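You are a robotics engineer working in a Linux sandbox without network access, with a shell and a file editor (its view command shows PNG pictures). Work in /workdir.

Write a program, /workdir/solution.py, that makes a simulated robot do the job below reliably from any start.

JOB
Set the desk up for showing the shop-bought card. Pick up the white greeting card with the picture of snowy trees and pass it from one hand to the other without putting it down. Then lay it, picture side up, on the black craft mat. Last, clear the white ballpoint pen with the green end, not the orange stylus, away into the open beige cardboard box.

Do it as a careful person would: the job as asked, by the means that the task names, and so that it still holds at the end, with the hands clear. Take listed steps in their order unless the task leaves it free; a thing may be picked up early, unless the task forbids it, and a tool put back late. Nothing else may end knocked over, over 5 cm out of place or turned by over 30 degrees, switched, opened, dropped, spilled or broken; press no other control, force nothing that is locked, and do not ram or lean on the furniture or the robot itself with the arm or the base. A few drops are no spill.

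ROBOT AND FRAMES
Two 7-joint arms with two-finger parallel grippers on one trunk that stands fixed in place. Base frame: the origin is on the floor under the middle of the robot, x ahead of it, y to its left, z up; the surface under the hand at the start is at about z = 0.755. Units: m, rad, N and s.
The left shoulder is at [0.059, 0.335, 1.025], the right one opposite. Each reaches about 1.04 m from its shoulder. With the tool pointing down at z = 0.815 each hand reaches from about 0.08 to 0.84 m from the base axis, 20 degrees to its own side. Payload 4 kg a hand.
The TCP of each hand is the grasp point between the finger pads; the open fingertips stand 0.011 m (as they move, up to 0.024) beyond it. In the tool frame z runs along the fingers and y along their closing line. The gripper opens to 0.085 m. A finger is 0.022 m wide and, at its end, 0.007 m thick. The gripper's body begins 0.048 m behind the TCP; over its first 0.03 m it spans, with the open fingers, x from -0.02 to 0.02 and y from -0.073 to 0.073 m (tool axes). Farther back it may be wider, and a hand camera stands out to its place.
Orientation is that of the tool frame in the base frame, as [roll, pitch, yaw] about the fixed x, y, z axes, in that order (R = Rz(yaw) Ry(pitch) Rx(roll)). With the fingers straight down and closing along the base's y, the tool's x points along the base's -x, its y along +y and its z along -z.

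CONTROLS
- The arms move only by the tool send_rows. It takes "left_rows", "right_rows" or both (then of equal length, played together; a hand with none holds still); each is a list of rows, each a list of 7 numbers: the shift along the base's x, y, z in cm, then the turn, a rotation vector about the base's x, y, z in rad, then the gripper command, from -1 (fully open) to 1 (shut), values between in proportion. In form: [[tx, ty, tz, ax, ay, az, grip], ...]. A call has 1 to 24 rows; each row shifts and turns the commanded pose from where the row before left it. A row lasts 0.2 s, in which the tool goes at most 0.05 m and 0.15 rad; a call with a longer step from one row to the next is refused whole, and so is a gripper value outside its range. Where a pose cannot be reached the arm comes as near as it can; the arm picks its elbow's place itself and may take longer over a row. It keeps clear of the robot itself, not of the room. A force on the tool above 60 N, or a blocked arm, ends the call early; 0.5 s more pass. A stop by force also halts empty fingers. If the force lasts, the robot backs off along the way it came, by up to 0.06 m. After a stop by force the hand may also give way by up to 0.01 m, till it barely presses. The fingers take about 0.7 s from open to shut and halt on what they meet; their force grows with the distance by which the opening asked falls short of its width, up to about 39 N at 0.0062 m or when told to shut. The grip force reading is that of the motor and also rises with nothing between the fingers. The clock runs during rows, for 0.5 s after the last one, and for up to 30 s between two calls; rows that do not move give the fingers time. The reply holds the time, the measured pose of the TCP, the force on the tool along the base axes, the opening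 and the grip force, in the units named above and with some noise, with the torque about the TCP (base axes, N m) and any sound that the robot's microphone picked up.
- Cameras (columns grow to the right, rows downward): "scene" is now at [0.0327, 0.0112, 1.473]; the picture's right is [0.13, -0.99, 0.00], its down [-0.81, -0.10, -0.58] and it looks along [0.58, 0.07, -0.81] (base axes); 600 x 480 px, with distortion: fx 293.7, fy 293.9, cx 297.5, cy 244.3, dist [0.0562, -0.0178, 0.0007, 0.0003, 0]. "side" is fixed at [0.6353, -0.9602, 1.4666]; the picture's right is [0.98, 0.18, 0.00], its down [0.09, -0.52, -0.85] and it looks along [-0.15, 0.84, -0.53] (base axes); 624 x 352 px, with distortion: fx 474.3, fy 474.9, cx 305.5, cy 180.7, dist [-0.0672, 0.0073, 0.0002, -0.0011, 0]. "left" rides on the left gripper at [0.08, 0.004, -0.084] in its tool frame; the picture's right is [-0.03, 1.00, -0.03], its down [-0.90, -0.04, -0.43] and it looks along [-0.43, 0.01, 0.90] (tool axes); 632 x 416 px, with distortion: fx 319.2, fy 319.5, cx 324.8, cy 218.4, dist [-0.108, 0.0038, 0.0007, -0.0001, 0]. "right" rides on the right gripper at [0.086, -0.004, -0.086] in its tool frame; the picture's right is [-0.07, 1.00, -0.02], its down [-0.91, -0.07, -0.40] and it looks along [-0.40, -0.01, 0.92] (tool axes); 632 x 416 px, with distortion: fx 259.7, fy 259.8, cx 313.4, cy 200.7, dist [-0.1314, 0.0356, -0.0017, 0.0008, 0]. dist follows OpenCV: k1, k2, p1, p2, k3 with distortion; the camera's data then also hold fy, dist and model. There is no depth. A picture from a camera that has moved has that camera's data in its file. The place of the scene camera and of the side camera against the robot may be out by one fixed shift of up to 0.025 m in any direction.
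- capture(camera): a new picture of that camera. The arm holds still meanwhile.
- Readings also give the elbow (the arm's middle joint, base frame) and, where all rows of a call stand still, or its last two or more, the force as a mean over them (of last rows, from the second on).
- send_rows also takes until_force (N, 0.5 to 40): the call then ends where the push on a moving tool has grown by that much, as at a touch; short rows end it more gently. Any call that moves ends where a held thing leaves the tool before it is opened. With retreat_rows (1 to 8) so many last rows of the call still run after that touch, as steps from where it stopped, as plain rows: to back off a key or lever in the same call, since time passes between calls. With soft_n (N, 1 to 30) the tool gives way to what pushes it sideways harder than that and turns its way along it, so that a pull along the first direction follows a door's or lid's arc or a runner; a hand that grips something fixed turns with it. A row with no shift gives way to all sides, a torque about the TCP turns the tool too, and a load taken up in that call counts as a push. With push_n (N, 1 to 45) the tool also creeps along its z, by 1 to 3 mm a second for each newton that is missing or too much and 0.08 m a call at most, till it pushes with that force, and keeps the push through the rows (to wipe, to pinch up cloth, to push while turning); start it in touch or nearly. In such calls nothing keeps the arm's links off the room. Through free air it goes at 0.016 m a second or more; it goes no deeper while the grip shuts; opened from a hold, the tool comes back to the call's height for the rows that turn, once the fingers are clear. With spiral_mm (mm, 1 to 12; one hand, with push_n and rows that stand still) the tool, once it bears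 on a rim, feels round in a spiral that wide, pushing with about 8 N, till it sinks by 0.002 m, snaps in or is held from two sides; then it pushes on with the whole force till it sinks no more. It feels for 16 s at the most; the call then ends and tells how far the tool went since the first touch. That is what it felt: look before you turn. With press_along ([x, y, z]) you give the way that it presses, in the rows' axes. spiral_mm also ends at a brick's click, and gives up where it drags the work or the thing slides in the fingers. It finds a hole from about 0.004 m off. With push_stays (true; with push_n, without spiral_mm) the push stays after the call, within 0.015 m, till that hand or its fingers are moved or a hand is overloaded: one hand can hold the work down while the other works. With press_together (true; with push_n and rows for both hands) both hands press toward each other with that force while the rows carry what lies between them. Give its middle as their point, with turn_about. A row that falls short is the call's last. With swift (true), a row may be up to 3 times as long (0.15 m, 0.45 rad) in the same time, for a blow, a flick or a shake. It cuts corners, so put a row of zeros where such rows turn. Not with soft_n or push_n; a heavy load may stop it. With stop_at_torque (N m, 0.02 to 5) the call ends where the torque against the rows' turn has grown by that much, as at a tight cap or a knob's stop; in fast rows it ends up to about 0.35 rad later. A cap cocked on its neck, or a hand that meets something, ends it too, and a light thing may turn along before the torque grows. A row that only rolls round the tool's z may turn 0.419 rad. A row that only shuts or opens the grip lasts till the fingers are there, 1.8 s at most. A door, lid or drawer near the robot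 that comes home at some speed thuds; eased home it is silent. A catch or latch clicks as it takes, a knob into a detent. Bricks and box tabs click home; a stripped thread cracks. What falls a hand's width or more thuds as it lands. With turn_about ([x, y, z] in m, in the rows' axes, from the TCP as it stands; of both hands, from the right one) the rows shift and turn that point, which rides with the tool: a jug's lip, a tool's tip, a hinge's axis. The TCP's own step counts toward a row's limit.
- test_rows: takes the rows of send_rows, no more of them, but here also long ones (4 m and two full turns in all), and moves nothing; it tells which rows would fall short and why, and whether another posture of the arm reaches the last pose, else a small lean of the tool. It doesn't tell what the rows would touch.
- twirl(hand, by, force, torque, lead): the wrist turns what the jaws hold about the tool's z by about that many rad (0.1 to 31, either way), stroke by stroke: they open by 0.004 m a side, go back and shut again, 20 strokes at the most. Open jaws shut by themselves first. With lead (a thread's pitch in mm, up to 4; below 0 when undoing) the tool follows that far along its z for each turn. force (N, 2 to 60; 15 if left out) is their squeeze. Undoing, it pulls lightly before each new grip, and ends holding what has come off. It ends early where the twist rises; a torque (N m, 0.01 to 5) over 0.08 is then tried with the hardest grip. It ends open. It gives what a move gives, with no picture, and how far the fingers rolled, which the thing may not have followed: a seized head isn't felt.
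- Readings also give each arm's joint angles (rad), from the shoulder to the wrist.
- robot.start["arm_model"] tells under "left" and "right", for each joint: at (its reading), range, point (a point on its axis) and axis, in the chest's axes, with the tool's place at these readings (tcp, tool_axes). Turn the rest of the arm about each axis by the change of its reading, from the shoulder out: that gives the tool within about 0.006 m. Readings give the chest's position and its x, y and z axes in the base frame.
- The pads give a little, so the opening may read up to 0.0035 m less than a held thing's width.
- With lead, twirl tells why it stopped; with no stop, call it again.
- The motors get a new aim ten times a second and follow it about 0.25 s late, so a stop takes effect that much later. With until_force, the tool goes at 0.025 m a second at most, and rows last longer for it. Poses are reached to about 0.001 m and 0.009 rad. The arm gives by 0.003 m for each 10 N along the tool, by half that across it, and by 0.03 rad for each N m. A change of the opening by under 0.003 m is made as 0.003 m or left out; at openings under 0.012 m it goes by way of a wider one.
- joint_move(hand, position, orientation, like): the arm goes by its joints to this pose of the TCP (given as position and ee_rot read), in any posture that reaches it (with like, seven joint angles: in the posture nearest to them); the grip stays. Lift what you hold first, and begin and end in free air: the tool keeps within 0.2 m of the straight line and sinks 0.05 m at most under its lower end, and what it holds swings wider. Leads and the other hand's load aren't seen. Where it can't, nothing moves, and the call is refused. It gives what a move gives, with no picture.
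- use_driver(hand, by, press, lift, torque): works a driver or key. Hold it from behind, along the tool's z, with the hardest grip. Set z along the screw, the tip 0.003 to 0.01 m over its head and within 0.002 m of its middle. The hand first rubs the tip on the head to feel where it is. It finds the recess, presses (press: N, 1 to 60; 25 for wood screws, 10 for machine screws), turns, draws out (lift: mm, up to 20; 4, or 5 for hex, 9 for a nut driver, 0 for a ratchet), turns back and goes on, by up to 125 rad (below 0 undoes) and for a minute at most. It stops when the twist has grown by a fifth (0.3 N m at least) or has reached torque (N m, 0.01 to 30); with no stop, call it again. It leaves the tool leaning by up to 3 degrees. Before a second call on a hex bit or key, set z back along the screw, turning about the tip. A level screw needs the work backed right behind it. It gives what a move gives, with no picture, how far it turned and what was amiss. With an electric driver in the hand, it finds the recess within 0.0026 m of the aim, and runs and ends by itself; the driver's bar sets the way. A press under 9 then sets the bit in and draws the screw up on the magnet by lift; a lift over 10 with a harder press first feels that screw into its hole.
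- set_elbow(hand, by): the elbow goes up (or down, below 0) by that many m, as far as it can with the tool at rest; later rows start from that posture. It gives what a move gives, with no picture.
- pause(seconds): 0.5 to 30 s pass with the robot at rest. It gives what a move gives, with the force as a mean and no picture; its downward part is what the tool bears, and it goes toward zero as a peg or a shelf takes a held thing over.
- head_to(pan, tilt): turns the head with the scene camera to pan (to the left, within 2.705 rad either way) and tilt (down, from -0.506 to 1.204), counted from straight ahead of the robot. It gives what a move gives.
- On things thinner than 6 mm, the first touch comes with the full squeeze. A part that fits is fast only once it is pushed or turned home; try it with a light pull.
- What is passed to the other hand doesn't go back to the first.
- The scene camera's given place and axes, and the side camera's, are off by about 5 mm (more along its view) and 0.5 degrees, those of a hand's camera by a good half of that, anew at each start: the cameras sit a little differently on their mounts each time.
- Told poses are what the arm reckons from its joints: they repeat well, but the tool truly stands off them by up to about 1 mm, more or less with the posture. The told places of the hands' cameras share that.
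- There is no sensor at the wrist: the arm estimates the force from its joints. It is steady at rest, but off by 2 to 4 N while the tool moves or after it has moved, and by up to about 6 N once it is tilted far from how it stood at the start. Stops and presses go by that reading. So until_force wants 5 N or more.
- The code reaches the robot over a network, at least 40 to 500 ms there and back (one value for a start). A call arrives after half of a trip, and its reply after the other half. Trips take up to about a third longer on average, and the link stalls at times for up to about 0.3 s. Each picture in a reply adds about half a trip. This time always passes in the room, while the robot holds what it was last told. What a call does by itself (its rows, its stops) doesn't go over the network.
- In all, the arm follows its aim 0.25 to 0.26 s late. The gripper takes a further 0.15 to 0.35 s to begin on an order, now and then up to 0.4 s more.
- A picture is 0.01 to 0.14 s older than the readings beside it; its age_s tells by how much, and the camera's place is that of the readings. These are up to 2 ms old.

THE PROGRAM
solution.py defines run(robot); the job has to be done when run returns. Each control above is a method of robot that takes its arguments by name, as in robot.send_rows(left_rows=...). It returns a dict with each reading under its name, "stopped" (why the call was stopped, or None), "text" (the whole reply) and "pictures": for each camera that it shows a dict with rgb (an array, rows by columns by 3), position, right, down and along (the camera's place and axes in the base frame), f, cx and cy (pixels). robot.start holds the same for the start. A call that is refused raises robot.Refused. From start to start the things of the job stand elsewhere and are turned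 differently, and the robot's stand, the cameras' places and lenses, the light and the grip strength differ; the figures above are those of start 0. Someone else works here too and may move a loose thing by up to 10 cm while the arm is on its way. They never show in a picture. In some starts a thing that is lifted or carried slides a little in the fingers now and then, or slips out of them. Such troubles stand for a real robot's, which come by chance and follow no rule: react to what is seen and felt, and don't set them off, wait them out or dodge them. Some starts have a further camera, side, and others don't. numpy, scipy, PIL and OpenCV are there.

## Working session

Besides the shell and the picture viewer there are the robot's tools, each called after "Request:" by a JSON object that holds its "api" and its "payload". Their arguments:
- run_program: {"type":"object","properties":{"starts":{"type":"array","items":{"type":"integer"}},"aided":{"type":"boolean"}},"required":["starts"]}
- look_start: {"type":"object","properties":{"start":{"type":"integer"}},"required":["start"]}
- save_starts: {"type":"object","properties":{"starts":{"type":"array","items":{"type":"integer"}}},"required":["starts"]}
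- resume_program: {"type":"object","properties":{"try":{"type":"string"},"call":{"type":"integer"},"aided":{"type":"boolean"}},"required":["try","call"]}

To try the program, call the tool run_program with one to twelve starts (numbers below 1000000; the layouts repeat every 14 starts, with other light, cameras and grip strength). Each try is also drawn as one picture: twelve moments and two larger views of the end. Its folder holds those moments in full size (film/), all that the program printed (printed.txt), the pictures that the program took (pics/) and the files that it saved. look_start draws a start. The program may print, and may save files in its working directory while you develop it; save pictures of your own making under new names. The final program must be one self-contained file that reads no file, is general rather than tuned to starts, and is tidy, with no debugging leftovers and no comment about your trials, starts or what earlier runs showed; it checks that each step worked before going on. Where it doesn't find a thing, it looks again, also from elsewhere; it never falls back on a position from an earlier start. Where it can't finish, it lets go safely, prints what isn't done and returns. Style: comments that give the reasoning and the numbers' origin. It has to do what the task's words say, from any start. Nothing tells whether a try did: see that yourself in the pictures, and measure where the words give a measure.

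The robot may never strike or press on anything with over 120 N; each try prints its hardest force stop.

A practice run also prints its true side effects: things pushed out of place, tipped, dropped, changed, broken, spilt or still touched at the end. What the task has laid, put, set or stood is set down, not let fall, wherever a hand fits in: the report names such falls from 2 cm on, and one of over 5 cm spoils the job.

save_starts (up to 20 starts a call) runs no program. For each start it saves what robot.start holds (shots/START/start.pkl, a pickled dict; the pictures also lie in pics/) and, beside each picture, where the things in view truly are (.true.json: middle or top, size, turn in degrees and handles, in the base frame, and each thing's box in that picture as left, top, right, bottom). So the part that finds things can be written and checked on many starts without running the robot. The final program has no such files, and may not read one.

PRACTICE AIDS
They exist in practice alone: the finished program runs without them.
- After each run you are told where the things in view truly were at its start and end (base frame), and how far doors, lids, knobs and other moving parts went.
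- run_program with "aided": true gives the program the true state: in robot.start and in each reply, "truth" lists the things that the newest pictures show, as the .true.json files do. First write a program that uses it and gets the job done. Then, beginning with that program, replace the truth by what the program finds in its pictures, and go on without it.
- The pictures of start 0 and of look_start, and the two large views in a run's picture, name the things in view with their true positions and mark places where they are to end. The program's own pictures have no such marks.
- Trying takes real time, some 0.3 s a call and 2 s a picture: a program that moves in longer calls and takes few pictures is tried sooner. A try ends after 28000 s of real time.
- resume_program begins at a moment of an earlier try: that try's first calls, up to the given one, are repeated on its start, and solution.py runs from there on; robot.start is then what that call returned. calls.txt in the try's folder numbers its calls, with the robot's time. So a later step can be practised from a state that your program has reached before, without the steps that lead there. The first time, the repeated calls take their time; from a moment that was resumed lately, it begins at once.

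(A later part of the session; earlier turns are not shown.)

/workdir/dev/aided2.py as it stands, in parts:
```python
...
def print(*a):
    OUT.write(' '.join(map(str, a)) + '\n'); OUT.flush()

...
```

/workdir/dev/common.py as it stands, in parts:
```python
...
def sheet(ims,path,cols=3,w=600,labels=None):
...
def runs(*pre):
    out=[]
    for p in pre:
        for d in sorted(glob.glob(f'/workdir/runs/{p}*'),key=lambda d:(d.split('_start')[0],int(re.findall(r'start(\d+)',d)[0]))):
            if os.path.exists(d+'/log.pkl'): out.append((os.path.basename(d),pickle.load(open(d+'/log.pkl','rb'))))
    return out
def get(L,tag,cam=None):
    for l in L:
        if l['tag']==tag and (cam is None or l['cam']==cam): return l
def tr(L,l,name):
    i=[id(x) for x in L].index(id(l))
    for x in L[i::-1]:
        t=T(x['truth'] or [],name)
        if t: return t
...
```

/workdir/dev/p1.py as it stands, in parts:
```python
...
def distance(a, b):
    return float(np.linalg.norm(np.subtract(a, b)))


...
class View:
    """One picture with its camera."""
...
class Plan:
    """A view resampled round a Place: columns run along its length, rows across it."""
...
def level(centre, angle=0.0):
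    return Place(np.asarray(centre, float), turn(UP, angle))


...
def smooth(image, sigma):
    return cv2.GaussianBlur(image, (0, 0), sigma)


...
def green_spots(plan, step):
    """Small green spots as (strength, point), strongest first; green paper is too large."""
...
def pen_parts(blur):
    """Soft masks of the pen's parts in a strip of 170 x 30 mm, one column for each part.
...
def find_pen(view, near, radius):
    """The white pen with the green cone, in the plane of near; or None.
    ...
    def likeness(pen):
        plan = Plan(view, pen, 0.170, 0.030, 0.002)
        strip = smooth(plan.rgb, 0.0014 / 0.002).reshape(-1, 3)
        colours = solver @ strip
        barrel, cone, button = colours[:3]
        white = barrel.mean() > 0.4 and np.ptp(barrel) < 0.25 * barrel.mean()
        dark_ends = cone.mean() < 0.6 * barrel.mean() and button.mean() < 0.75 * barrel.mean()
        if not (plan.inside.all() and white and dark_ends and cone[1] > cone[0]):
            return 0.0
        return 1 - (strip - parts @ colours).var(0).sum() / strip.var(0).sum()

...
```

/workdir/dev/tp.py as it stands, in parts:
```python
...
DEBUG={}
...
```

```bash
cd /workdir; cat dev/p2.py
```

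```text
# --------------------------------------------------------------------------------- the robot

DESK_GUESS = 0.755  # the given height of the work; the true one is found by touch
FULL_GAP = 0.085
FINGER_TIP, FINGER_WIDTH, FINGER_THICKNESS = 0.024, 0.022, 0.007  # the tip of nearly shut fingers
REACH_DOWN = 0.70  # from the shoulder with the tool upright: 1.04 m less 0.31 m of tool and a margin
TRAVEL = 0.19  # a level hand (0.073 m to each side) this high clears the 0.1 m pen pot
TRIES = 5

PINCH_DEPTH = 0.027  # of the fingertips on the card, which overhangs its pot by 0.05 m
PINCH_GAP = 0.04  # leaves 0.02 m above and below the card, and the knuckles off the desk
SKEW = radians(20)  # the laying hand comes this much from the front, which spares its reach


class Trouble(Exception):
    """A step did not work."""


class Rig:
    """The robot and its latest readings."""

    def __init__(self, robot):
        self.robot, self.readings = robot, robot.start

    def call(self, control, **arguments):
        try:
            reply = getattr(self.robot, control)(**arguments)
        except self.robot.Refused as refusal:
            raise Trouble(f"{control} was refused: {refusal}") from refusal
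        if "left_position" in reply:
            self.readings = reply
        return reply

    def look(self, camera):
        return View(self.call("capture", camera=camera)["pictures"][camera])


class Hand:
    def __init__(self, rig, name):
        self.rig, self.name = rig, name
        self.side = 1 if name == "left" else -1
        self.shoulder = np.array([0.059, 0.335 * self.side, 1.025])
        self.gap = FULL_GAP
        self.camera_error = np.zeros(3)  # in the tool's axes

    @property
    def position(self):
        return np.array(self.rig.readings[self.name + "_position"])

    @property
    def axes(self):
        return Rotation.from_euler("xyz", self.rig.readings[self.name + "_ee_rot"]).as_matrix()

    @property
    def width(self):
        return self.rig.readings[self.name + "_gripper_width"]

    @property
    def holds(self):
        """Empty fingers shut to nothing; the thinnest load, the folded card, has 0.8 mm."""
        return self.gap == 0 and self.width > 0.0004

    def pointing(self, azimuth, dip):
        """Tool axes with one finger above the other and the camera on the side away from us."""
        z = heading(azimuth) * np.cos(dip) - UP * np.sin(dip)
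        x = self.side * heading(azimuth + np.pi / 2)
        return np.column_stack([x, np.cross(z, x), z])

    def upright(self, camera_bearing):
        return self.pointing(camera_bearing - self.side * np.pi / 2, np.pi / 2)

    def reaches_down(self, point):
        return distance(point[:2], self.shoulder[:2]) < REACH_DOWN

    def follow(self, waypoints, step=0.04, until_force=None):
        """Go through (position, axes, gap) waypoints; tells whether a touch ended the way."""
        position, axes, gap = self.position, self.axes, self.gap
        rows = []
        for to_position, to_axes, to_gap in waypoints:
            shift = to_position - position
            spin = Rotation.from_matrix(to_axes @ axes.T).as_rotvec()
            count = int(max(np.linalg.norm(shift) / step, np.linalg.norm(spin) / 0.13)) + 1
            rows += [[*(shift / count * 100), *(spin / count), 1 - 2 * opening / FULL_GAP]
                     for opening in np.linspace(gap, to_gap, count + 1)[1:]]
            position, axes, gap = to_position, to_axes, to_gap
        loaded = self.holds and gap == 0
        self.gap = gap
        for first in range(0, len(rows), 24):
            arguments = {self.name + "_rows": np.round(rows[first:first + 24], 6).tolist()}
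            if until_force:
                arguments["until_force"] = until_force
            stopped = self.rig.call("send_rows", **arguments)["stopped"]
            if loaded and not self.holds:
                raise Trouble(f"the {self.name} hand lost its load")
            if stopped and until_force:
                return True
            if stopped:
                raise Trouble(f"the {self.name} hand was stopped: {stopped}")
        if distance(self.position, position) > 0.008:
            raise Trouble(f"the {self.name} hand fell short of {np.round(position, 3)}")
        return False

    def go(self, position, axes=None, gap=None, **manner):
        return self.follow([(np.asarray(position, float), self.axes if axes is None else axes,
                             self.gap if gap is None else gap)], **manner)

    def grip(self, gap):
        self.go(self.position, gap=gap)

    def rise_to(self, height):
        """Straight up; far out, also toward the shoulder, as the reach shrinks with the height."""
        rise = height - self.position[2]
        if rise > 0.005:
            wrist = self.position + rise * UP - 0.31 * self.axes[:, 2]
            excess = max(distance(wrist, self.shoulder) - 0.72, 0)
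            self.go(self.position + rise * UP
                    + 1.2 * excess * heading(bearing(self.shoulder - wrist)), step=0.02)

    def park(self):
        """Out to the side, clear of the head's view, in an elbow-up posture that suits all steps."""
        axes = self.pointing(-self.side * radians(30), radians(60))
        stopped = self.rig.call("joint_move", hand=self.name,
                                position=[0.45, 0.53 * self.side, 1.05],
                                orientation=Rotation.from_matrix(axes).as_euler("xyz").tolist(),
                                like=[-0.5, 0.3, 0.0, 1.7, -0.6, 1.0, 0.3])["stopped"]
        if stopped:
            raise Trouble(f"the {self.name} hand was stopped: {stopped}")

    def look(self):
        view = self.rig.look(self.name)
        view.eye -= self.axes @ self.camera_error
        return view

    def look_at(self, point, axes, stand_off, aside=0.0):
        """A picture with the point on the tool's axis, or aside of it toward the camera."""
        self.go(point - axes @ [aside, 0, stand_off], axes, 0 if self.holds else FULL_GAP)
        return self.look()

    def relative(self, place):
        return Place(self.axes.T @ (place.centre - self.position), self.axes.T @ place.axes)

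    def absolute(self, held):
        return Place(self.position + self.axes @ held.centre, self.axes @ held.axes)


def tool_pose(held, place):
    """The tool's position and axes that bring a thing, held as given in its frame, to a place."""
    axes = place.axes @ held.axes.T
    return place.centre - axes @ held.centre, axes


def lengthwise(place, direction):
    """The same place with its length axis on the side of direction."""
    flip = np.sign(place.axes[:, 0] @ direction) or 1
    return Place(place.centre, place.axes * [flip, flip, 1])


def lies_within(point, place, length, width):
    return bool(np.all(np.abs((point - place.centre) @ place.axes[:, :2]) < [length / 2, width / 2]))


def at_height(point, height):
    return np.array([point[0], point[1], height])


# ----------------------------------------------------------------------------------- the job

class Job:
    def __init__(self, robot):
        self.rig = Rig(robot)
        self.left, self.right = Hand(self.rig, "left"), Hand(self.rig, "right")
        self.desk = DESK_GUESS
        self.mat = self.spot = self.pot = None
        self.held = None  # the card in the frame of the hand that holds it
        self.to_do = ["pass the card from hand to hand", "lay the card on the mat",
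                      "put the pen in the box"]

    def withdraw(self, hand):
        hand.rise_to(self.desk + TRAVEL)
        hand.park()

    def search(self, name, find):
        """What find makes of the first view that shows the thing: the head's, then the hands'."""
        for pan, tilt in ((0.05, 0.88), (-0.4, 0.8), (0.45, 0.8)):
            self.rig.call("head_to", pan=pan, tilt=tilt)
            found = find(self.rig.look("scene"))
            if found is not None:
                return found
        # A hand's camera takes in about 0.4 by 0.5 m of the desk from 0.28 m.
        for hand, x, y in ((self.left, 0.55, 0.05), (self.right, 0.6, -0.25), (self.left, 0.55, 0.35),
                           (self.left, 0.78, 0.1), (self.right, 0.45, -0.1), (self.left, 0.45, 0.6)):
            axes = hand.pointing(-hand.side * radians(30), radians(72))
            found = find(hand.look_at(np.array([x, y, self.desk]), axes, 0.28))
            hand.park()
            if found is not None:
                return found
        raise Trouble(f"the {name} was not found")

    def survey(self):
        """Find the mat and its bare part, and feel how high it lies."""
        def mat_and_spot(view):
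            mat = find_mat(view, level([0.7, 0, self.desk]), 0.7)
            spot = mat and find_free_spot(view, mat)
            return spot and (mat, spot)

        self.withdraw(self.right)
        self.withdraw(self.left)
        mat, spot = self.search("mat", mat_and_spot)
        hand = self.left
        axes = hand.pointing(radians(-20), radians(70))
        touching = spot.centre - FINGER_TIP * axes[:, 2]
        hand.follow([(touching + height * UP, axes, 0) for height in (0.15, 0.035)])
        for _ in range(TRIES):
            if not hand.go(touching - 0.03 * UP, step=0.0015, until_force=6):
                break
            # The leaning fingers touch with an edge that lies 1 mm below their middle.
            top = (hand.position + FINGER_TIP * hand.axes[:, 2])[2] - 0.001
            self.desk = top - MAT_THICKNESS
            self.mat, self.spot = (Place(at_height(p.centre, top), p.axes) for p in (mat, spot))
            DEBUG['note']('top', top)
            return self.withdraw(hand)
        raise Trouble("the mat was not felt")

    def measure_card(self, hand, rough):
        """The card's place from two close views.

        The camera's mounting error turns with the hand while the card stays, so two views from
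        different dips give both.
        """
        seen, equations = [], []
        hand.camera_error = np.zeros(3)
        for dip in (68, 28):
            axes = hand.pointing(-hand.side * radians(45), radians(dip))
            rough = find_card(hand.look_at(rough.centre, axes, 0.2, -0.01), rough, 0.13)
            if rough is None:
                raise Trouble("the card did not show from close by")
            seen.append(rough.centre)
            equations.append(np.hstack([np.eye(3), hand.axes]))
        # Along the axis of the turn the two cannot be told apart; there the error counts as none.
        equations.append(np.hstack([np.zeros((3, 3)), 0.1 * np.eye(3)]))
        equations, values = np.vstack(equations), np.concatenate([*seen, np.zeros(3)])
        solution = np.linalg.lstsq(equations, values, rcond=None)[0]
        if distance(*seen) > 0.012 or distance(equations @ solution, values) > 0.003:
            raise Trouble("the card was moved")
        hand.camera_error = solution[3:]
        DEBUG['note']('card', solution[:3], 'camerr', solution[3:], distance(equations @ solution, values))
        return Place(solution[:3], rough.axes)

    def pick_card(self, hand):
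        rough = self.search("card", lambda view: find_card(view, level([0.6, 0, self.desk + 0.06]), 0.55))
        card = lengthwise(self.measure_card(hand, rough), heading(radians(55)))
        self.pot = card.centre
        # From the front right: the arm is at ease there, and clear of what stands further right.
        length_bearing = bearing(card.axes[:, 0])
        azimuth = np.clip(length_bearing - radians(40), radians(35), radians(60))
        tip = card.centre + card.axes @ [PINCH_DEPTH - CARD_LENGTH / 2,
                                         0.03 * np.sin(length_bearing - azimuth), 0]
        axes = hand.pointing(azimuth, 0)
        # Rather a little high, which lifts the card, than low, which would bend it over the rim.
        position = tip - FINGER_TIP * axes[:, 2] + 0.0015 * UP
        hand.go(position - 0.08 * axes[:, 2], axes, PINCH_GAP)
        now = find_card(self.rig.look("scene"), rough, 0.12)
        if now is not None:
            DEBUG['note']('shift', distance(now.centre, rough.centre))
        hand.go(position, axes, step=0.012)
        hand.grip(0)
        if not hand.holds:
            hand.grip(PINCH_GAP)
            hand.go(position - 0.08 * axes[:, 2], step=0.02)
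            raise Trouble("the fingers missed the card")
        self.held = hand.relative(Place(at_height(card.centre, hand.position[2]), card.axes))
        hand.go(at_height(position, self.desk + TRAVEL), axes, step=0.015)

    def see_held_card(self, holder, view):
        """Measure anew how the card sits in the fingers, in whose middle plane it has to lie."""
        expected = holder.absolute(self.held)
        card = find_card(view, expected, 0.06)
        if card is None:
            raise Trouble("the card did not show in the hand")
        card = lengthwise(Place(view.onto(card.centre, expected), card.axes), expected.axes[:, 0])
        DEBUG['note']('held shift', card.centre - expected.centre, np.degrees(bearing(expected.axes.T @ card.axes[:, 0])), DEBUG['card'])
        self.held = holder.relative(card)
        return card

    def pass_card(self):
        giver, taker = self.right, self.left
        # Turn the card so that both hands point inward by the same angle.
        grip_angle = bearing(self.held.axes[2])
        offered = level([0.67, 0.6 * self.spot.centre[1], self.desk + TRAVEL],
                        np.pi / 2 - (grip_angle + SKEW) / 2)
        giver.go(*tool_pose(self.held, offered), step=0.03)
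        azimuth = bearing(-offered.axes[:, 0]) + SKEW
        card = self.see_held_card(giver, taker.look_at(
            offered.centre, taker.pointing(azimuth, radians(40)), 0.19, -0.01))
        axes = taker.pointing(bearing(-card.axes[:, 0]) + SKEW, 0)
        position = (card.centre + (CARD_LENGTH / 2 - PINCH_DEPTH) * card.axes[:, 0]
                    - FINGER_TIP * axes[:, 2])
        taker.go(position - 0.06 * axes[:, 2], axes, PINCH_GAP)
        taker.go(position, axes, step=0.012)
        taker.grip(0)
        if not taker.holds:
            taker.grip(PINCH_GAP)
            taker.go(position - 0.08 * axes[:, 2], step=0.02)
            raise Trouble("the second hand missed the card")
        self.held = taker.relative(card)
        giver.grip(PINCH_GAP)
        giver.go(giver.position - 0.09 * giver.axes[:, 2], step=0.015)

    def lay_card(self):
        hand, watcher = self.left, self.right
        aside = Place(at_height(self.spot.centre, self.desk + TRAVEL) + [-0.12, 0.17, 0], self.spot.axes)
        hand.go(*tool_pose(self.held, aside), step=0.03)
        view = watcher.look_at(self.spot.centre, watcher.pointing(radians(45), radians(52)), 0.33, -0.01)
        spot = find_free_spot(view, self.mat)
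        if spot is None:
            raise Trouble("there is no room on the mat")
        DEBUG['note']('spot', spot.centre, DEBUG['spot'])
        self.spot = spot
        back, hinge = spot.axes[:, 0], -spot.axes[:, 1]
        foot = spot.centre - CARD_LENGTH / 2 * back

        def leaning(angle, lift):
            axes = turn(hinge, angle) @ spot.axes
            return tool_pose(self.held, Place(foot + CARD_LENGTH / 2 * axes[:, 0] + lift * UP, axes))

        first, last, gap = radians(22), radians(40), 0.035
        hand.follow([(*leaning(first, lift), 0) for lift in (0.09, 0.02)], step=0.025)
        self.see_held_card(hand, watcher.look())
        hand.go(*leaning(first, 0.0005), step=0.006)
        depth = CARD_LENGTH / 2 - (FINGER_TIP * UP - self.held.centre) @ self.held.axes[:, 0]

        def bearing_edge(card_angle, hand_angle, overlap):
            edge = foot + CARD_LENGTH * turn(hinge, card_angle) @ back
            tilt, axes = turn(hinge, hand_angle), leaning(hand_angle, 0)[1]
            return edge + tilt @ (gap / 2 * UP - overlap * back) + sideways - FINGER_TIP * axes[:, 2], axes, gap

        sideways = hinge * ((hand.position + FINGER_TIP * hand.axes[:, 2] - foot) @ hinge)
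        overlap = 0.75 * depth
        lowest = np.arcsin((0.006 + FINGER_THICKNESS * np.cos(last) + overlap * np.sin(last)) / CARD_LENGTH)
        stages = np.linspace([first, first + radians(3), depth], [lowest, last, overlap], 12)
        hand.follow([bearing_edge(*stages[0])], step=0.004)
        hand.follow([bearing_edge(*stage) for stage in stages[1:]])
        hand.go(hand.position + (overlap + 0.012) * back, step=0.003)
        hand.go(hand.position + 0.1 * UP - 0.06 * hand.axes[:, 2])
        view = watcher.look()
        card = find_card(view, spot, 0.12)
        if card is None or not lies_within(card.centre, spot, 0.1, 0.06) or abs(card.centre[2] - spot.centre[2]) > 0.015:
            raise Trouble("the card does not lie on the mat")
        DEBUG['note']('laid', card.centre - spot.centre)

    def pick_pen(self):
        hand = self.left
        height = self.desk + PEN_RADIUS
        pen = self.search("pen", lambda view: find_pen(view, level([0.45, 0.05, height]), 0.5))
        camera = nearest_half_turn(bearing(pen.axes[:, 0]), radians(20))
        for above in (0.14, 0.1):
            hand.go(pen.centre + above * UP, hand.upright(camera), FULL_GAP)
            pen = find_pen(hand.look(), pen, 0.2)
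            if pen is None:
                raise Trouble("the pen did not show from close by")
            DEBUG['note']('pen', pen.centre, sorted(x[0] for x in DEBUG['pens'])[-2:])
            camera = nearest_half_turn(bearing(pen.axes[:, 0]), camera)
        axes = hand.upright(camera)
        hand.go(pen.centre + 0.09 * UP, axes, 0.028)
        if hand.go(at_height(pen.centre, self.desk + FINGER_TIP + 0.0015), axes, step=0.004, until_force=7):
            hand.go(hand.position + 0.001 * UP)
        hand.grip(0)
        if not 0.005 < hand.width < 0.016:
            hand.grip(0.028)
            raise Trouble("the fingers missed the pen")
        hand.rise_to(self.desk + 0.13)

    def put_pen(self, box):
        hand = self.left
        axes = hand.upright(nearest_half_turn(bearing(box.axes[:, 0]), radians(10)))
        box = find_box(hand.look_at(box.centre, axes, 0.15, 0.03), box, 0.13)
        if box is None:
            raise Trouble("the box did not show from close by")
        DEBUG['note']('box', box.centre, DEBUG['box'])
        axes = hand.upright(nearest_half_turn(bearing(box.axes[:, 0]), bearing(axes[:, 0])))
        hand.go(box.centre + 0.04 * UP, axes)
        hand.go(at_height(box.centre, self.desk + BOX_FLOOR + FINGER_TIP + 0.0015), axes, step=0.004, until_force=7)
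        hand.grip(0.024)
        hand.rise_to(self.desk + 0.13)
        view = hand.look_at(box.centre, axes, 0.15, 0.03)
        pen = find_pen(view, level(at_height(box.centre, self.desk + BOX_FLOOR + PEN_RADIUS)), 0.2)
        DEBUG['note']('pen in', pen, sorted(x[0] for x in DEBUG['pens'])[-2:])

    def do(self):
        self.survey()
        self.pick_card(self.right)
        self.pass_card()
        self.lay_card()
        self.withdraw(self.right)
        self.withdraw(self.left)
        box = self.search("box", lambda view: find_box(view, level([0.55, 0.1, self.desk + BOX_HEIGHT]), 0.55, 0.004))
        self.pick_pen()
        self.put_pen(box)
        self.withdraw(self.left)


def run(robot):
    job = Job(robot)
    try:
        job.do()
    except Trouble as trouble:
        print("TROUBLE", trouble)
        job.rig.look('scene')
```

```bash
cd /workdir; cat dev/shim.py dev/build.py dev/common.py dev/tp.py
```

```text
# ---- development shim
import pickle as _pk
_OUT = open('out.txt', 'w')
def _note(*a):
    _OUT.write(' '.join(str(np.round(x, 4)) if isinstance(x, (float, np.ndarray, np.floating)) else str(x) for x in a) + '\n'); _OUT.flush()
DEBUG = {'note': _note}
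_LOG = []
class _Spy:
    def __init__(s, r): s._r = r; s.start = r.start; s.Refused = r.Refused; s.state = r.start; s.n = 0
    def __getattr__(s, name):
        def f(**kw):
            import inspect
            rep = getattr(s._r, name)(**kw); s.n += 1
            tag = '/'.join([x.function for x in inspect.stack(0) if x.function not in ('f', 'call', 'look', 'go', 'follow')][:2])
            if 'left_position' in rep: s.state = {k: v for k, v in rep.items() if k not in ('pictures', 'truth')}
            if name == 'capture':
                _LOG.append(dict(tag=tag, n=s.n, cam=kw['camera'], pic=rep['pictures'][kw['camera']], truth=rep.get('truth'), state=s.state))
            extra = [l for l in rep['text'].split('\n') if not l.startswith(('left', 'right', 'chest', 'head', 'time_s', 'taken'))]
            if 'left_position' in rep:
                h = kw.get('hand') or ('left' if 'left_rows' in kw else 'right')
                _note('.', s.n, rep['time_s'], tag, name, h, rep[h + '_position'], 'w', rep['left_gripper_width'], rep['right_gripper_width'], 'F', rep[h + '_contact_force'], 'q', rep[h + '_joint angles'], 'ez', rep[h + '_elbow'][2])
            if extra: _note('!', s.n, tag, ' | '.join(extra)[:300])
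            return rep
        return f
_run = run
def run(robot):
    try:
        _run(_Spy(robot))
    finally:
        _pk.dump(_LOG, open('log.pkl', 'wb'))
import sys,re
s=open('/workdir/dev/p1.py').read().replace('@TPL@',open('/workdir/dev/tpl.txt').read())+open('/workdir/dev/p2.py').read()
if 'final' in sys.argv:
    s=''.join(l for l in s.splitlines(True) if 'DEBUG' not in l)
else:
    s+=open('/workdir/dev/shim.py').read()
    for a in sys.argv[1:]: s+=open('/workdir/dev/'+a).read()
compile(s,'solution.py','exec')
open('/workdir/solution.py','w').write(s)
import pickle, json, glob, numpy as np, cv2
def load(s):
    st=pickle.load(open(f'/workdir/shots/{s}/start.pkl','rb'))
    th={}
    for f in sorted(glob.glob(f'/workdir/shots/{s}/pics/*.true.json')):
        for t in json.load(open(f))['things']:
            th.setdefault((t['name'],tuple(t.get('centre',t.get('top',[0])))),t)
    return st,list(th.values())
def T(th,name):
    for t in th:
        if t['name']==name: return t
def sheet(ims,path,cols=3,w=600,labels=None):
    h=int(w*ims[0].shape[0]/ims[0].shape[1]); out=[]
    for i,im in enumerate(ims):
        if im.ndim==2: im=np.dstack([im]*3)
        im=np.ascontiguousarray(np.clip(im,0,255).astype(np.uint8)[...,::-1])
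        k=min(w/im.shape[1],h/im.shape[0]); r=cv2.resize(im,(int(im.shape[1]*k),int(im.shape[0]*k)),interpolation=cv2.INTER_AREA if k<1 else cv2.INTER_LINEAR)
        o=np.zeros((h,w,3),np.uint8); o[:r.shape[0],:r.shape[1]]=r
        if labels: cv2.putText(o,str(labels[i]),(4,16),0,0.5,(0,255,255),1)
        out.append(o)
    while len(out)%cols: out.append(np.zeros((h,w,3),np.uint8))
    cv2.imwrite(path,np.vstack([np.hstack(out[i:i+cols]) for i in range(0,len(out),cols)]))
def log(run): return pickle.load(open(glob.glob(f'/workdir/runs/{run}*/log.pkl')[0],'rb'))
import os,re
def runs(*pre):
    out=[]
    for p in pre:
        for d in sorted(glob.glob(f'/workdir/runs/{p}*'),key=lambda d:(d.split('_start')[0],int(re.findall(r'start(\d+)',d)[0]))):
            if os.path.exists(d+'/log.pkl'): out.append((os.path.basename(d),pickle.load(open(d+'/log.pkl','rb'))))
    return out
def get(L,tag,cam=None):
    for l in L:
        if l['tag']==tag and (cam is None or l['cam']==cam): return l
def tr(L,l,name):
    i=[id(x) for x in L].index(id(l))
    for x in L[i::-1]:
        t=T(x['truth'] or [],name)
        if t: return t
def card_truth(L,l):
    i=[id(x) for x in L].index(id(l))
    for x in L[i::-1]:
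        t=T(x['truth'] or [],'winter card')
        if t: return t
        t=T(x['truth'] or [],'cover of the winter card')
        if t: return dict(centre=t['centre'],yaw=np.degrees(np.arctan2(-t['axis'][1],-t['axis'][0])),tilt=np.degrees(np.arcsin(abs(t['axis'][2]))))
from common import *
import sys,time
DEBUG={}
exec(open('p1.py').read().replace('@TPL@',open('tpl.txt').read()))
def err(p,t,yaw):
    if p is None: return 'NONE'
    return f"{np.round((p.centre-t['centre'])[:2]*1e3).astype(int)} {(np.degrees(bearing(p.axes[:,0]))-yaw+90)%180-90:.0f}"
if __name__=='__main__':
  what=sys.argv[1]; A=[]
  for n,L in runs('003'):
    o=[]; l0=get(L,'survey'); m=tr(L,l0,'craft mat'); zt=m['foot_top_z'][0]
    if what=='mat':
        v=View(l0['pic']); p=find_mat(v,level([.75,0,.755]),.7); o.append(f"{DEBUG['mat']:.2f} {err(p,m,m['yaw'])}")
        a=np.radians(m['yaw']+90); Rm=turn(UP,a)
        for tag in ('survey','mat','passed'):
            if not get(L,tag) or p is None: continue
            s=find_free_spot(View(get(L,tag)['pic']),Place(np.r_[p.centre[:2],.755 if tag=='survey' else zt+.003],p.axes))
            o.append(f"{DEBUG['spot']} {None if s is None else np.round(Rm.T@(s.centre-m['centre'])*1e3)[:2]}"); A.append(DEBUG['bare']*255.)
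    if what=='pen':
        for tag,cam in [('survey','scene'),('passed','right'),('laid','left'),('pen1','left'),('pen2','left'),('end','left')]:
            l=get(L,tag,cam)
            if not l: continue
            t=tr(L,l,'ballpoint pen'); DEBUG['pens']=[]; t0=time.time()
            p=find_pen(View(l['pic']),level([.45,.1,t['centre'][2]]),.5)
            good=[x[0] for x in DEBUG['pens'] if distance(x[2],t['centre'])<.04]; bad=[x[0] for x in DEBUG['pens'] if distance(x[2],t['centre'])>=.04]
            o.append(f"{tag} {err(p,t,t['yaw']+90)} {max(good,default='')}/{max(bad,default='')}".replace('0.','.').replace(', ',','))
    if what=='box':
        for tag,cam in [('survey','scene'),('box0','left'),('box1','left'),('end','left'),('mat','left')]:
            l=get(L,tag,cam)
            if not l: continue
            t=tr(L,l,'card box'); t0=time.time()
            p=find_box(View(l['pic']),level([.55,.1,zt+.06]),.55,.004) if cam=='scene' or tag=='mat' else find_box(View(l['pic']),level(np.r_[t['centre'][:2],zt+.06]+[.03,.02,0]),.13)
            o.append(f"{tag} {err(p,t,t['yaw']+90)} {DEBUG['box']:.2f} {time.time()-t0:.1f}s")
    if what=='card':
        for tag,cam in [('survey','scene'),('card1','right'),('card2','right'),('card4','scene'),('offer','left'),('hover','right'),('laid','left')]:
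            l=get(L,tag,cam)
            if not l: continue
            t=card_truth(L,l) or card_truth(L,get(L,'card1')); t0=time.time()
            near=level([.65,0,.85]) if tag=='survey' else level(np.array(t['centre'])+[.02,.02,.01])
            if tag=='hover':
                R=Rotation.from_euler('xyz',l['state']['left_ee_rot']).as_matrix(); near=Place(near.centre,R[:,[2,0,1]])
            p=find_card(View(l['pic']),near,.55 if tag=='survey' else .12)
            o.append(f"{tag} {err(p,t,t['yaw'])} {DEBUG['card']:.2f}")
    print(n[9:],' | '.join(o))
  if A: sheet(A[:18],'../pics/v.png',6,280)
```

```bash
cd /workdir/dev; grep -v '^\.' ../runs/004_start20/out.txt; for s in 27 34 41; do echo; grep -v '^[.!]' ../runs/004_start$s/out.txt; done; cat > t1.py <<'E'
from common import *
A=[];lab=[]
for n,L in runs('004'):
    print([ (l['tag'],l['cam']) for l in L])
    for l in L[-3:]:
        A.append(l['pic']['rgb']);lab.append(n+l['tag'])
sheet(A,'../pics/v.png',3,520,lab)
E
python3 t1.py | head -1
```

```text
! 6 survey/do stopped in row 22 (left hand): the force on the tool changed by as much as was asked; the commanded pose now lies on the row's line, as far along as the tool got
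top 0.7597
card [ 0.6418 -0.3095  0.8616] camerr [-0.     -0.0011 -0.0026] 0.0005
shift 0.0
held shift [ 0.0032 -0.0007 -0.    ] 0.9059 0.8765
spot [ 0.6923 -0.0374  0.7597] [1.0, 1.0, 1.0, 0.996]
held shift [-0.0025  0.0013  0.0004] -0.734 0.9376
laid [-0.0004 -0.0058  0.0004]
pen [ 0.5356 -0.0999  0.7613] [0.35, 0.87]

top 0.7527
card [ 0.7013 -0.1037  0.8421] camerr [0.0001 0.0035 0.0042] 0.0006
shift 0.0007
held shift [-0.004  0.001  0.   ] 0.507 0.807
spot [0.6967 0.1738 0.7527] [1.0, 1.0, 1.0, 0.991]
held shift [ 0.0036 -0.0079 -0.0034] -0.7919 0.8904
laid [-0.0005 -0.0061  0.001 ]

top 0.7591
card [ 0.642  -0.3075  0.8619] camerr [ 0.     -0.0012  0.002 ] 0.0003
shift 0.0027
held shift [ 0.0023 -0.0024  0.    ] -0.2133 0.8033
spot [ 0.694  -0.0335  0.7591] [1.0, 1.0, 1.0, 0.995]
held shift [-0.0017  0.0028  0.001 ] 0.2372 0.9355
laid [ 0.0004 -0.0035  0.0017]

top 0.7531
card [ 0.6972 -0.1031  0.8401] camerr [-0.0001 -0.0042 -0.004 ] 0.0007
shift 0.0021
held shift [ 0.0046  0.0024 -0.    ] 0.0028 0.8026
spot [0.6942 0.1762 0.7531] [1.0, 1.0, 1.0, 0.995]
held shift [-0.005  -0.0019 -0.0006] -0.0057 0.9323
laid [ 0.0001 -0.0044 -0.0002]
[('search/survey', 'scene'), ('search/pick_card', 'scene'), ('look_at/measure_card', 'right'), ('look_at/measure_card', 'right'), ('pick_card/do', 'scene'), ('look_at/pass_card', 'left'), ('look_at/lay_card', 'right'), ('lay_card/do', 'right'), ('lay_card/do', 'right'), ('search/do', 'scene'), ('search/pick_pen', 'scene'), ('pick_pen/do', 'left'), ('pick_pen/do', 'left'), ('run/run', 'scene')]
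```

View /workdir/pics/v.png

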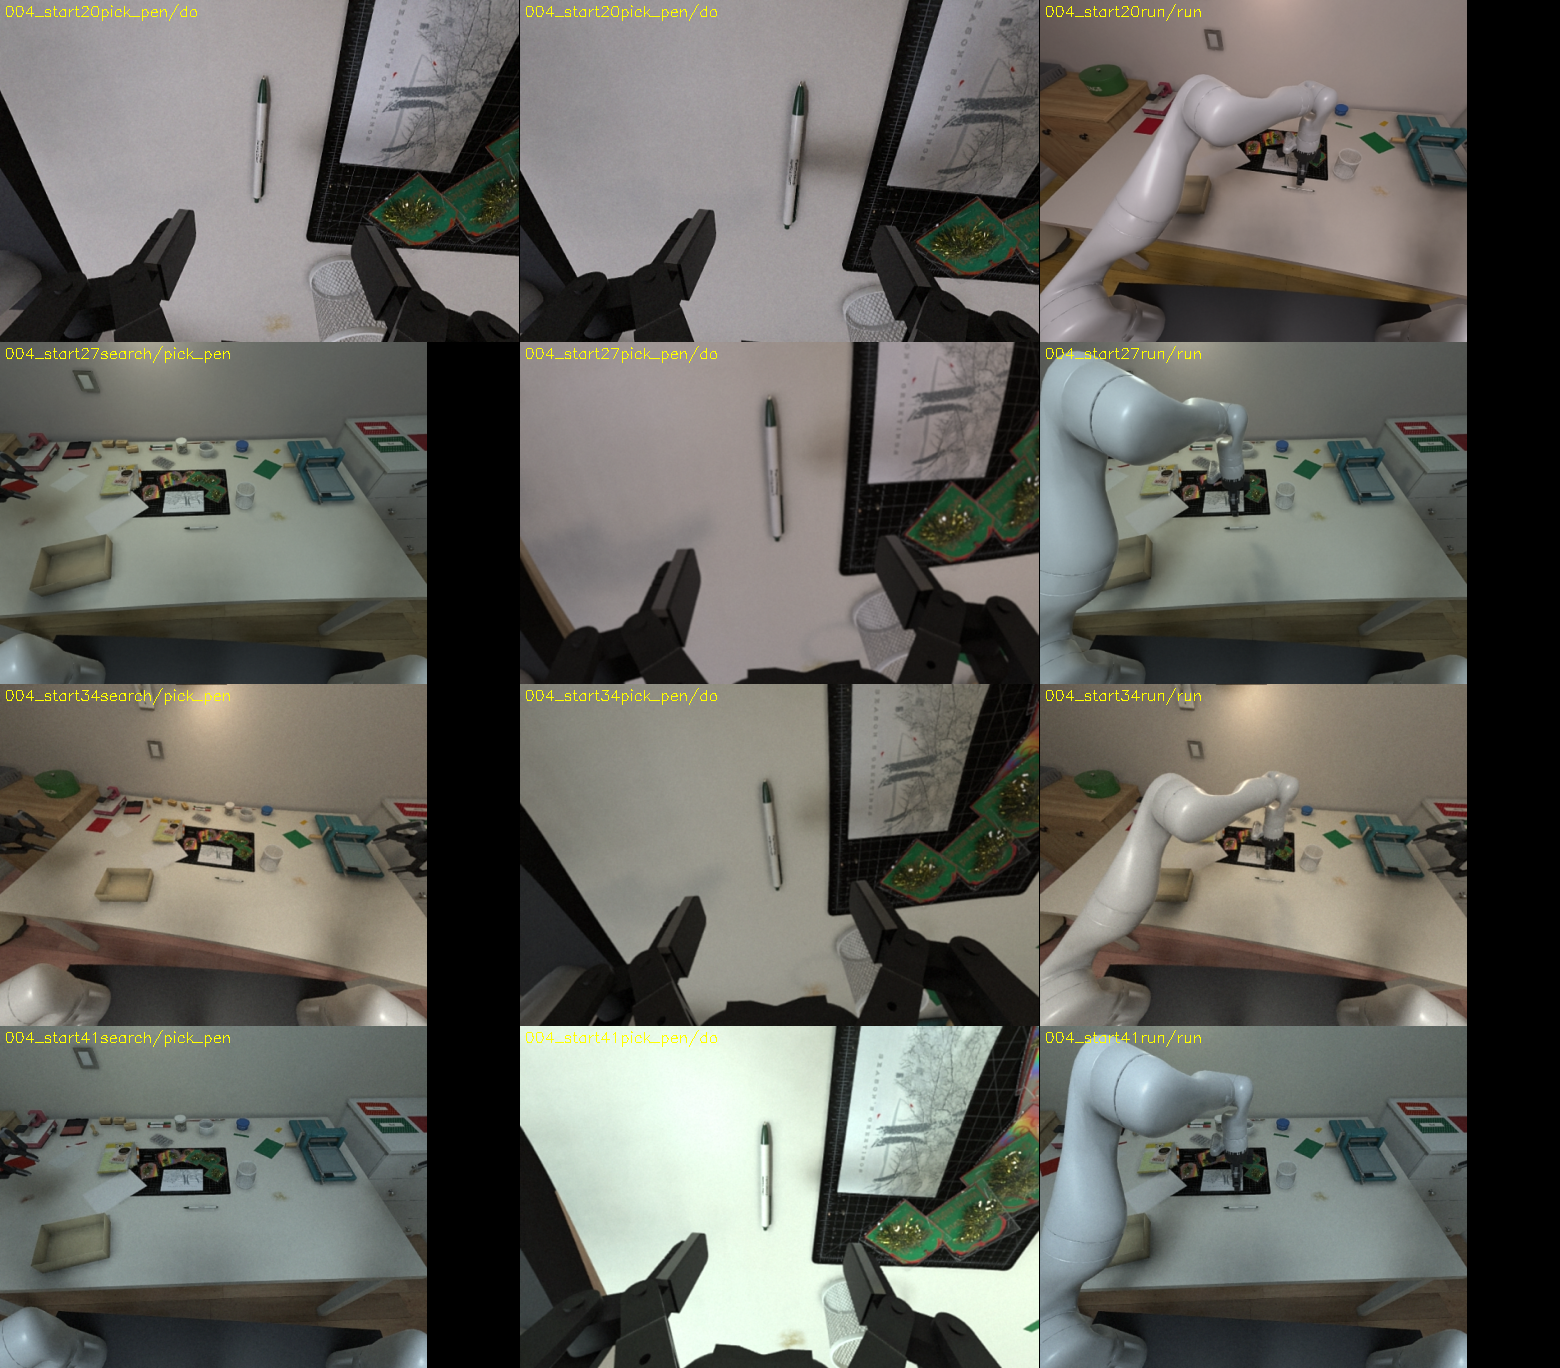

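```bash
cd /workdir/dev; cat > t1.py <<'E'
from tp import *
import tp
src=open('p1.py').read().replace('@TPL@',open('tpl.txt').read())
src=src.replace(" and button.mean() < 0.75 * barrel.mean()","")
exec(src)
A=[]
for n,L in runs('004'):
    l=L[-2]; v=View(l['pic']); P=np.array(l['state']['left_position'])
    top=float(re.findall(r'top (\S+)',open(f'../runs/{n}/out.txt').read())[0])
    p=find_pen(v,level([P[0],P[1],top+.0016]),.2)
    print(n,sorted(x[0] for x in DEBUG['pens'])[-3:])
    if p is None: continue
    parts = pen_parts(np.hypot(0.0014, 0.6 * distance(v.eye,p.centre)/v.focal[0]))
    plan=Plan(v,p,.17,.03,.002); strip=smooth(plan.rgb,.7).reshape(-1,3); print(np.round(np.linalg.pinv(parts)@strip,2)[[0,1,2,-1]])
    A.append(Plan(v,p,.17,.03,.0002).rgb*200)
sheet(A,'../pics/v.png',1,850)
E
python3 t1.py
```

```text
004_start20 [0.36, 0.4, 0.74]
[[0.9  0.9  0.89]
 [0.15 0.24 0.19]
 [0.7  0.73 0.71]
 [0.9  0.9  0.89]]
004_start27 [0.38, 0.38, 0.79]
[[0.95 0.97 0.97]
 [0.27 0.33 0.29]
 [0.7  0.72 0.7 ]
 [0.93 0.93 0.92]]
004_start34 [0.34, 0.35, 0.82]
[[0.95 0.95 0.94]
 [0.22 0.28 0.23]
 [0.7  0.72 0.69]
 [0.94 0.93 0.92]]
004_start41 [0.38, 0.42, 0.87]
[[0.87 0.86 0.86]
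 [0.21 0.26 0.21]
 [0.68 0.7  0.69]
 [0.94 0.94 0.94]]
```

View /workdir/pics/v.png

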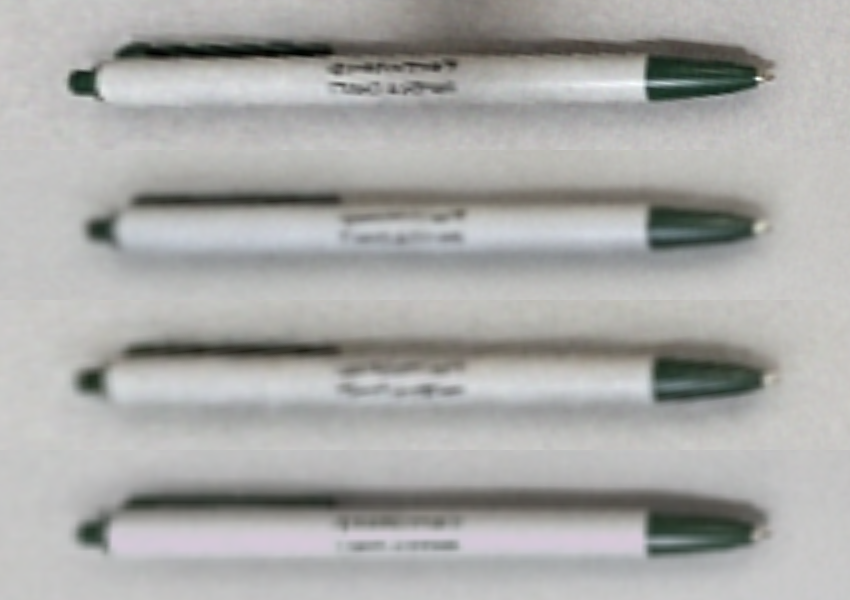

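```bash
cd /workdir/dev; sed -i 's/button = (x > -71) \& (x < -61) \& (abs(y) < 5)/button = (x > -71) \& (x < -61) \& (abs(y) < 3)/; s/button.mean() < 0.75 \* barrel.mean()/button.mean() < 0.85 * barrel.mean()/' p1.py; python3 tp.py pen; sed -i '/^src=src.replace/d' t1.py; python3 t1.py | grep -A3 004; python3 build.py
```

```text
1 survey NONE /.4 | passed [ 3 -4] 0 .8/.29 | laid [ 0 -5] -0 .81/.29 | pen1 [-3 -2] -0 .81/.33 | pen2 [-2 -2] 0 .69/.19 | end [ 2 -3] 0 .66/
2 survey [-12 -12] -1 .79/.41 | passed [-4 -8] 0 .76/.33 | laid [ 2 -6] 0 .84/.36 | pen1 [-3 -2] 0 .82/.41 | pen2 [-3 -2] 0 .74/.33 | end [ 2 -3] 1 .74/.0
3 survey [ 21 -12] -1 .85/.4 | passed [ 2 -1] -0 .88/.22 | laid NONE /.35 | pen1 [ 0 -4] -0 .86/.21 | pen2 [ 0 -3] 0 .73/.19 | end [7 2] 0 .75/
4 survey NONE /.4 | passed [0 1] 0 .83/.31 | laid [ 6 -3] -0 .82/.36 | pen1 [-1 -8] 0 .86/.29 | pen2 [-1 -6] 0 .75/.0 | end [ 0 -8] 0 .85/.0
5 survey [-1  5] -1 .81/.39 | passed [-3 -4] -0 .86/.44 | laid NONE /.36 | pen1 [-1 -5] -0 .89/.35 | pen2 [ 0 -5] -0 .77/.44 | end [ 5 -2] -0 .88/.0
6 survey [6 9] -0 .85/.39
7 survey [ -5 -10] 0 .86/.35 | passed [-1  0] 0 .87/.0 | laid [ 0 -1] 0 .78/.33 | pen1 [-1 -3] 0 .88/.32 | pen2 [-1 -3] 1 .73/.16 | end [ 0 -3] 0 .87/.23
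8 survey [15 10] 0 .82/.35 | passed [ 0 -5] 0 .88/.28 | laid NONE /.34 | pen1 [-2 -3] 1 .88/.2 | pen2 [-1 -3] 1 .74/.49 | end [ 0 -3] 0 .88/.0
9 survey [ 1 -6] -0 .84/.37 | passed [0 1] 0 .85/.33 | laid [ 3 -6] 1 .85/.31 | pen1 [-2 -4] 1 .86/.31 | pen2 [-1 -3] 1 .75/.19 | end [-3 -4] 1 .89/.4
10 survey [12  4] -1 .81/.42 | passed [-2 -4] 0 .89/.42 | laid [-1 -1] -0 .82/.35 | pen1 [ 2 -1] 0 .85/.29 | pen2 [ 2 -1] 0 .71/.42 | end [3 1] 1 .6/.33
11 survey [18  0] -1 .87/.36 | passed [ 0 -4] -0 .86/.3 | laid NONE /.34 | pen1 [-1 -5] 0 .87/.37 | pen2 [-1 -5] 0 .76/.33 | end [5 4] 0 .86/.35
12 survey [  9 -12] -0 .84/.49 | passed [-2 -5] 1 .85/.3 | laid NONE /.41 | pen1 [-3 -2] 0 .86/.0 | pen2 [-3 -1] 1 .75/.27 | end [5 0] -0 .85/.38
004_start20 [0.28, 0.32, 0.34]
004_start27 [0.28, 0.31, 0.79]
[[0.96 0.97 0.97]
 [0.27 0.33 0.29]
 [0.6  0.62 0.6 ]
--
004_start34 [0.3, 0.3, 0.82]
[[0.96 0.96 0.94]
 [0.22 0.28 0.23]
 [0.59 0.62 0.58]
--
004_start41 [0.26, 0.37, 0.87]
[[0.89 0.87 0.87]
 [0.2  0.26 0.21]
 [0.58 0.61 0.59]
```

```bash
cd /workdir/dev; cat > t2.py <<'E'
from tp import *
A=[];lab=[]
for n,L in runs('003'):
    for tag,cam in [('survey','scene'),('laid','left'),('end','left')]:
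        l=get(L,tag,cam)
        if not l: continue
        t=tr(L,l,'ballpoint pen'); v=View(l['pic'])
        p=find_pen(v,level([.45,.1,t['centre'][2]]),.5)
        if p is None or max(x[0] for x in DEBUG['pens'])<.7:
            pl=level(t['centre'],np.radians(t['yaw']+90))
            A.append(Plan(v,pl,.22,.05,.0005).rgb*200); lab.append(n+tag)
            sp=green_spots(Plan(v,level([.45,.1,t['centre'][2]]),1,1,.0015),.0015)
            print(n,tag,len(sp),[(i,round(float(s),3),np.round((q-pl.centre)@pl.axes*1e3)[:2]) for i,(s,q) in enumerate(sp) if distance(q,pl.centre)<.1])
sheet(A,'../pics/v.png',3,440,lab)
E
python3 t2.py
```

```text
003_start1 survey 25 []
003_start1 end 2 [(0, 0.143, array([52.,  3.])), (1, 0.067, array([-67.,   4.]))]
003_start3 laid 18 [(9, 0.131, array([50., -3.]))]
003_start4 survey 13 []
003_start5 laid 25 [(11, 0.168, array([52., -2.]))]
003_start8 laid 25 [(14, 0.156, array([47., -1.]))]
003_start10 end 10 [(0, 0.136, array([56., -1.])), (1, 0.063, array([-69.,  -2.]))]
003_start11 laid 25 [(12, 0.14, array([46., -3.]))]
003_start12 laid 25 [(14, 0.144, array([43.,  3.]))]
```

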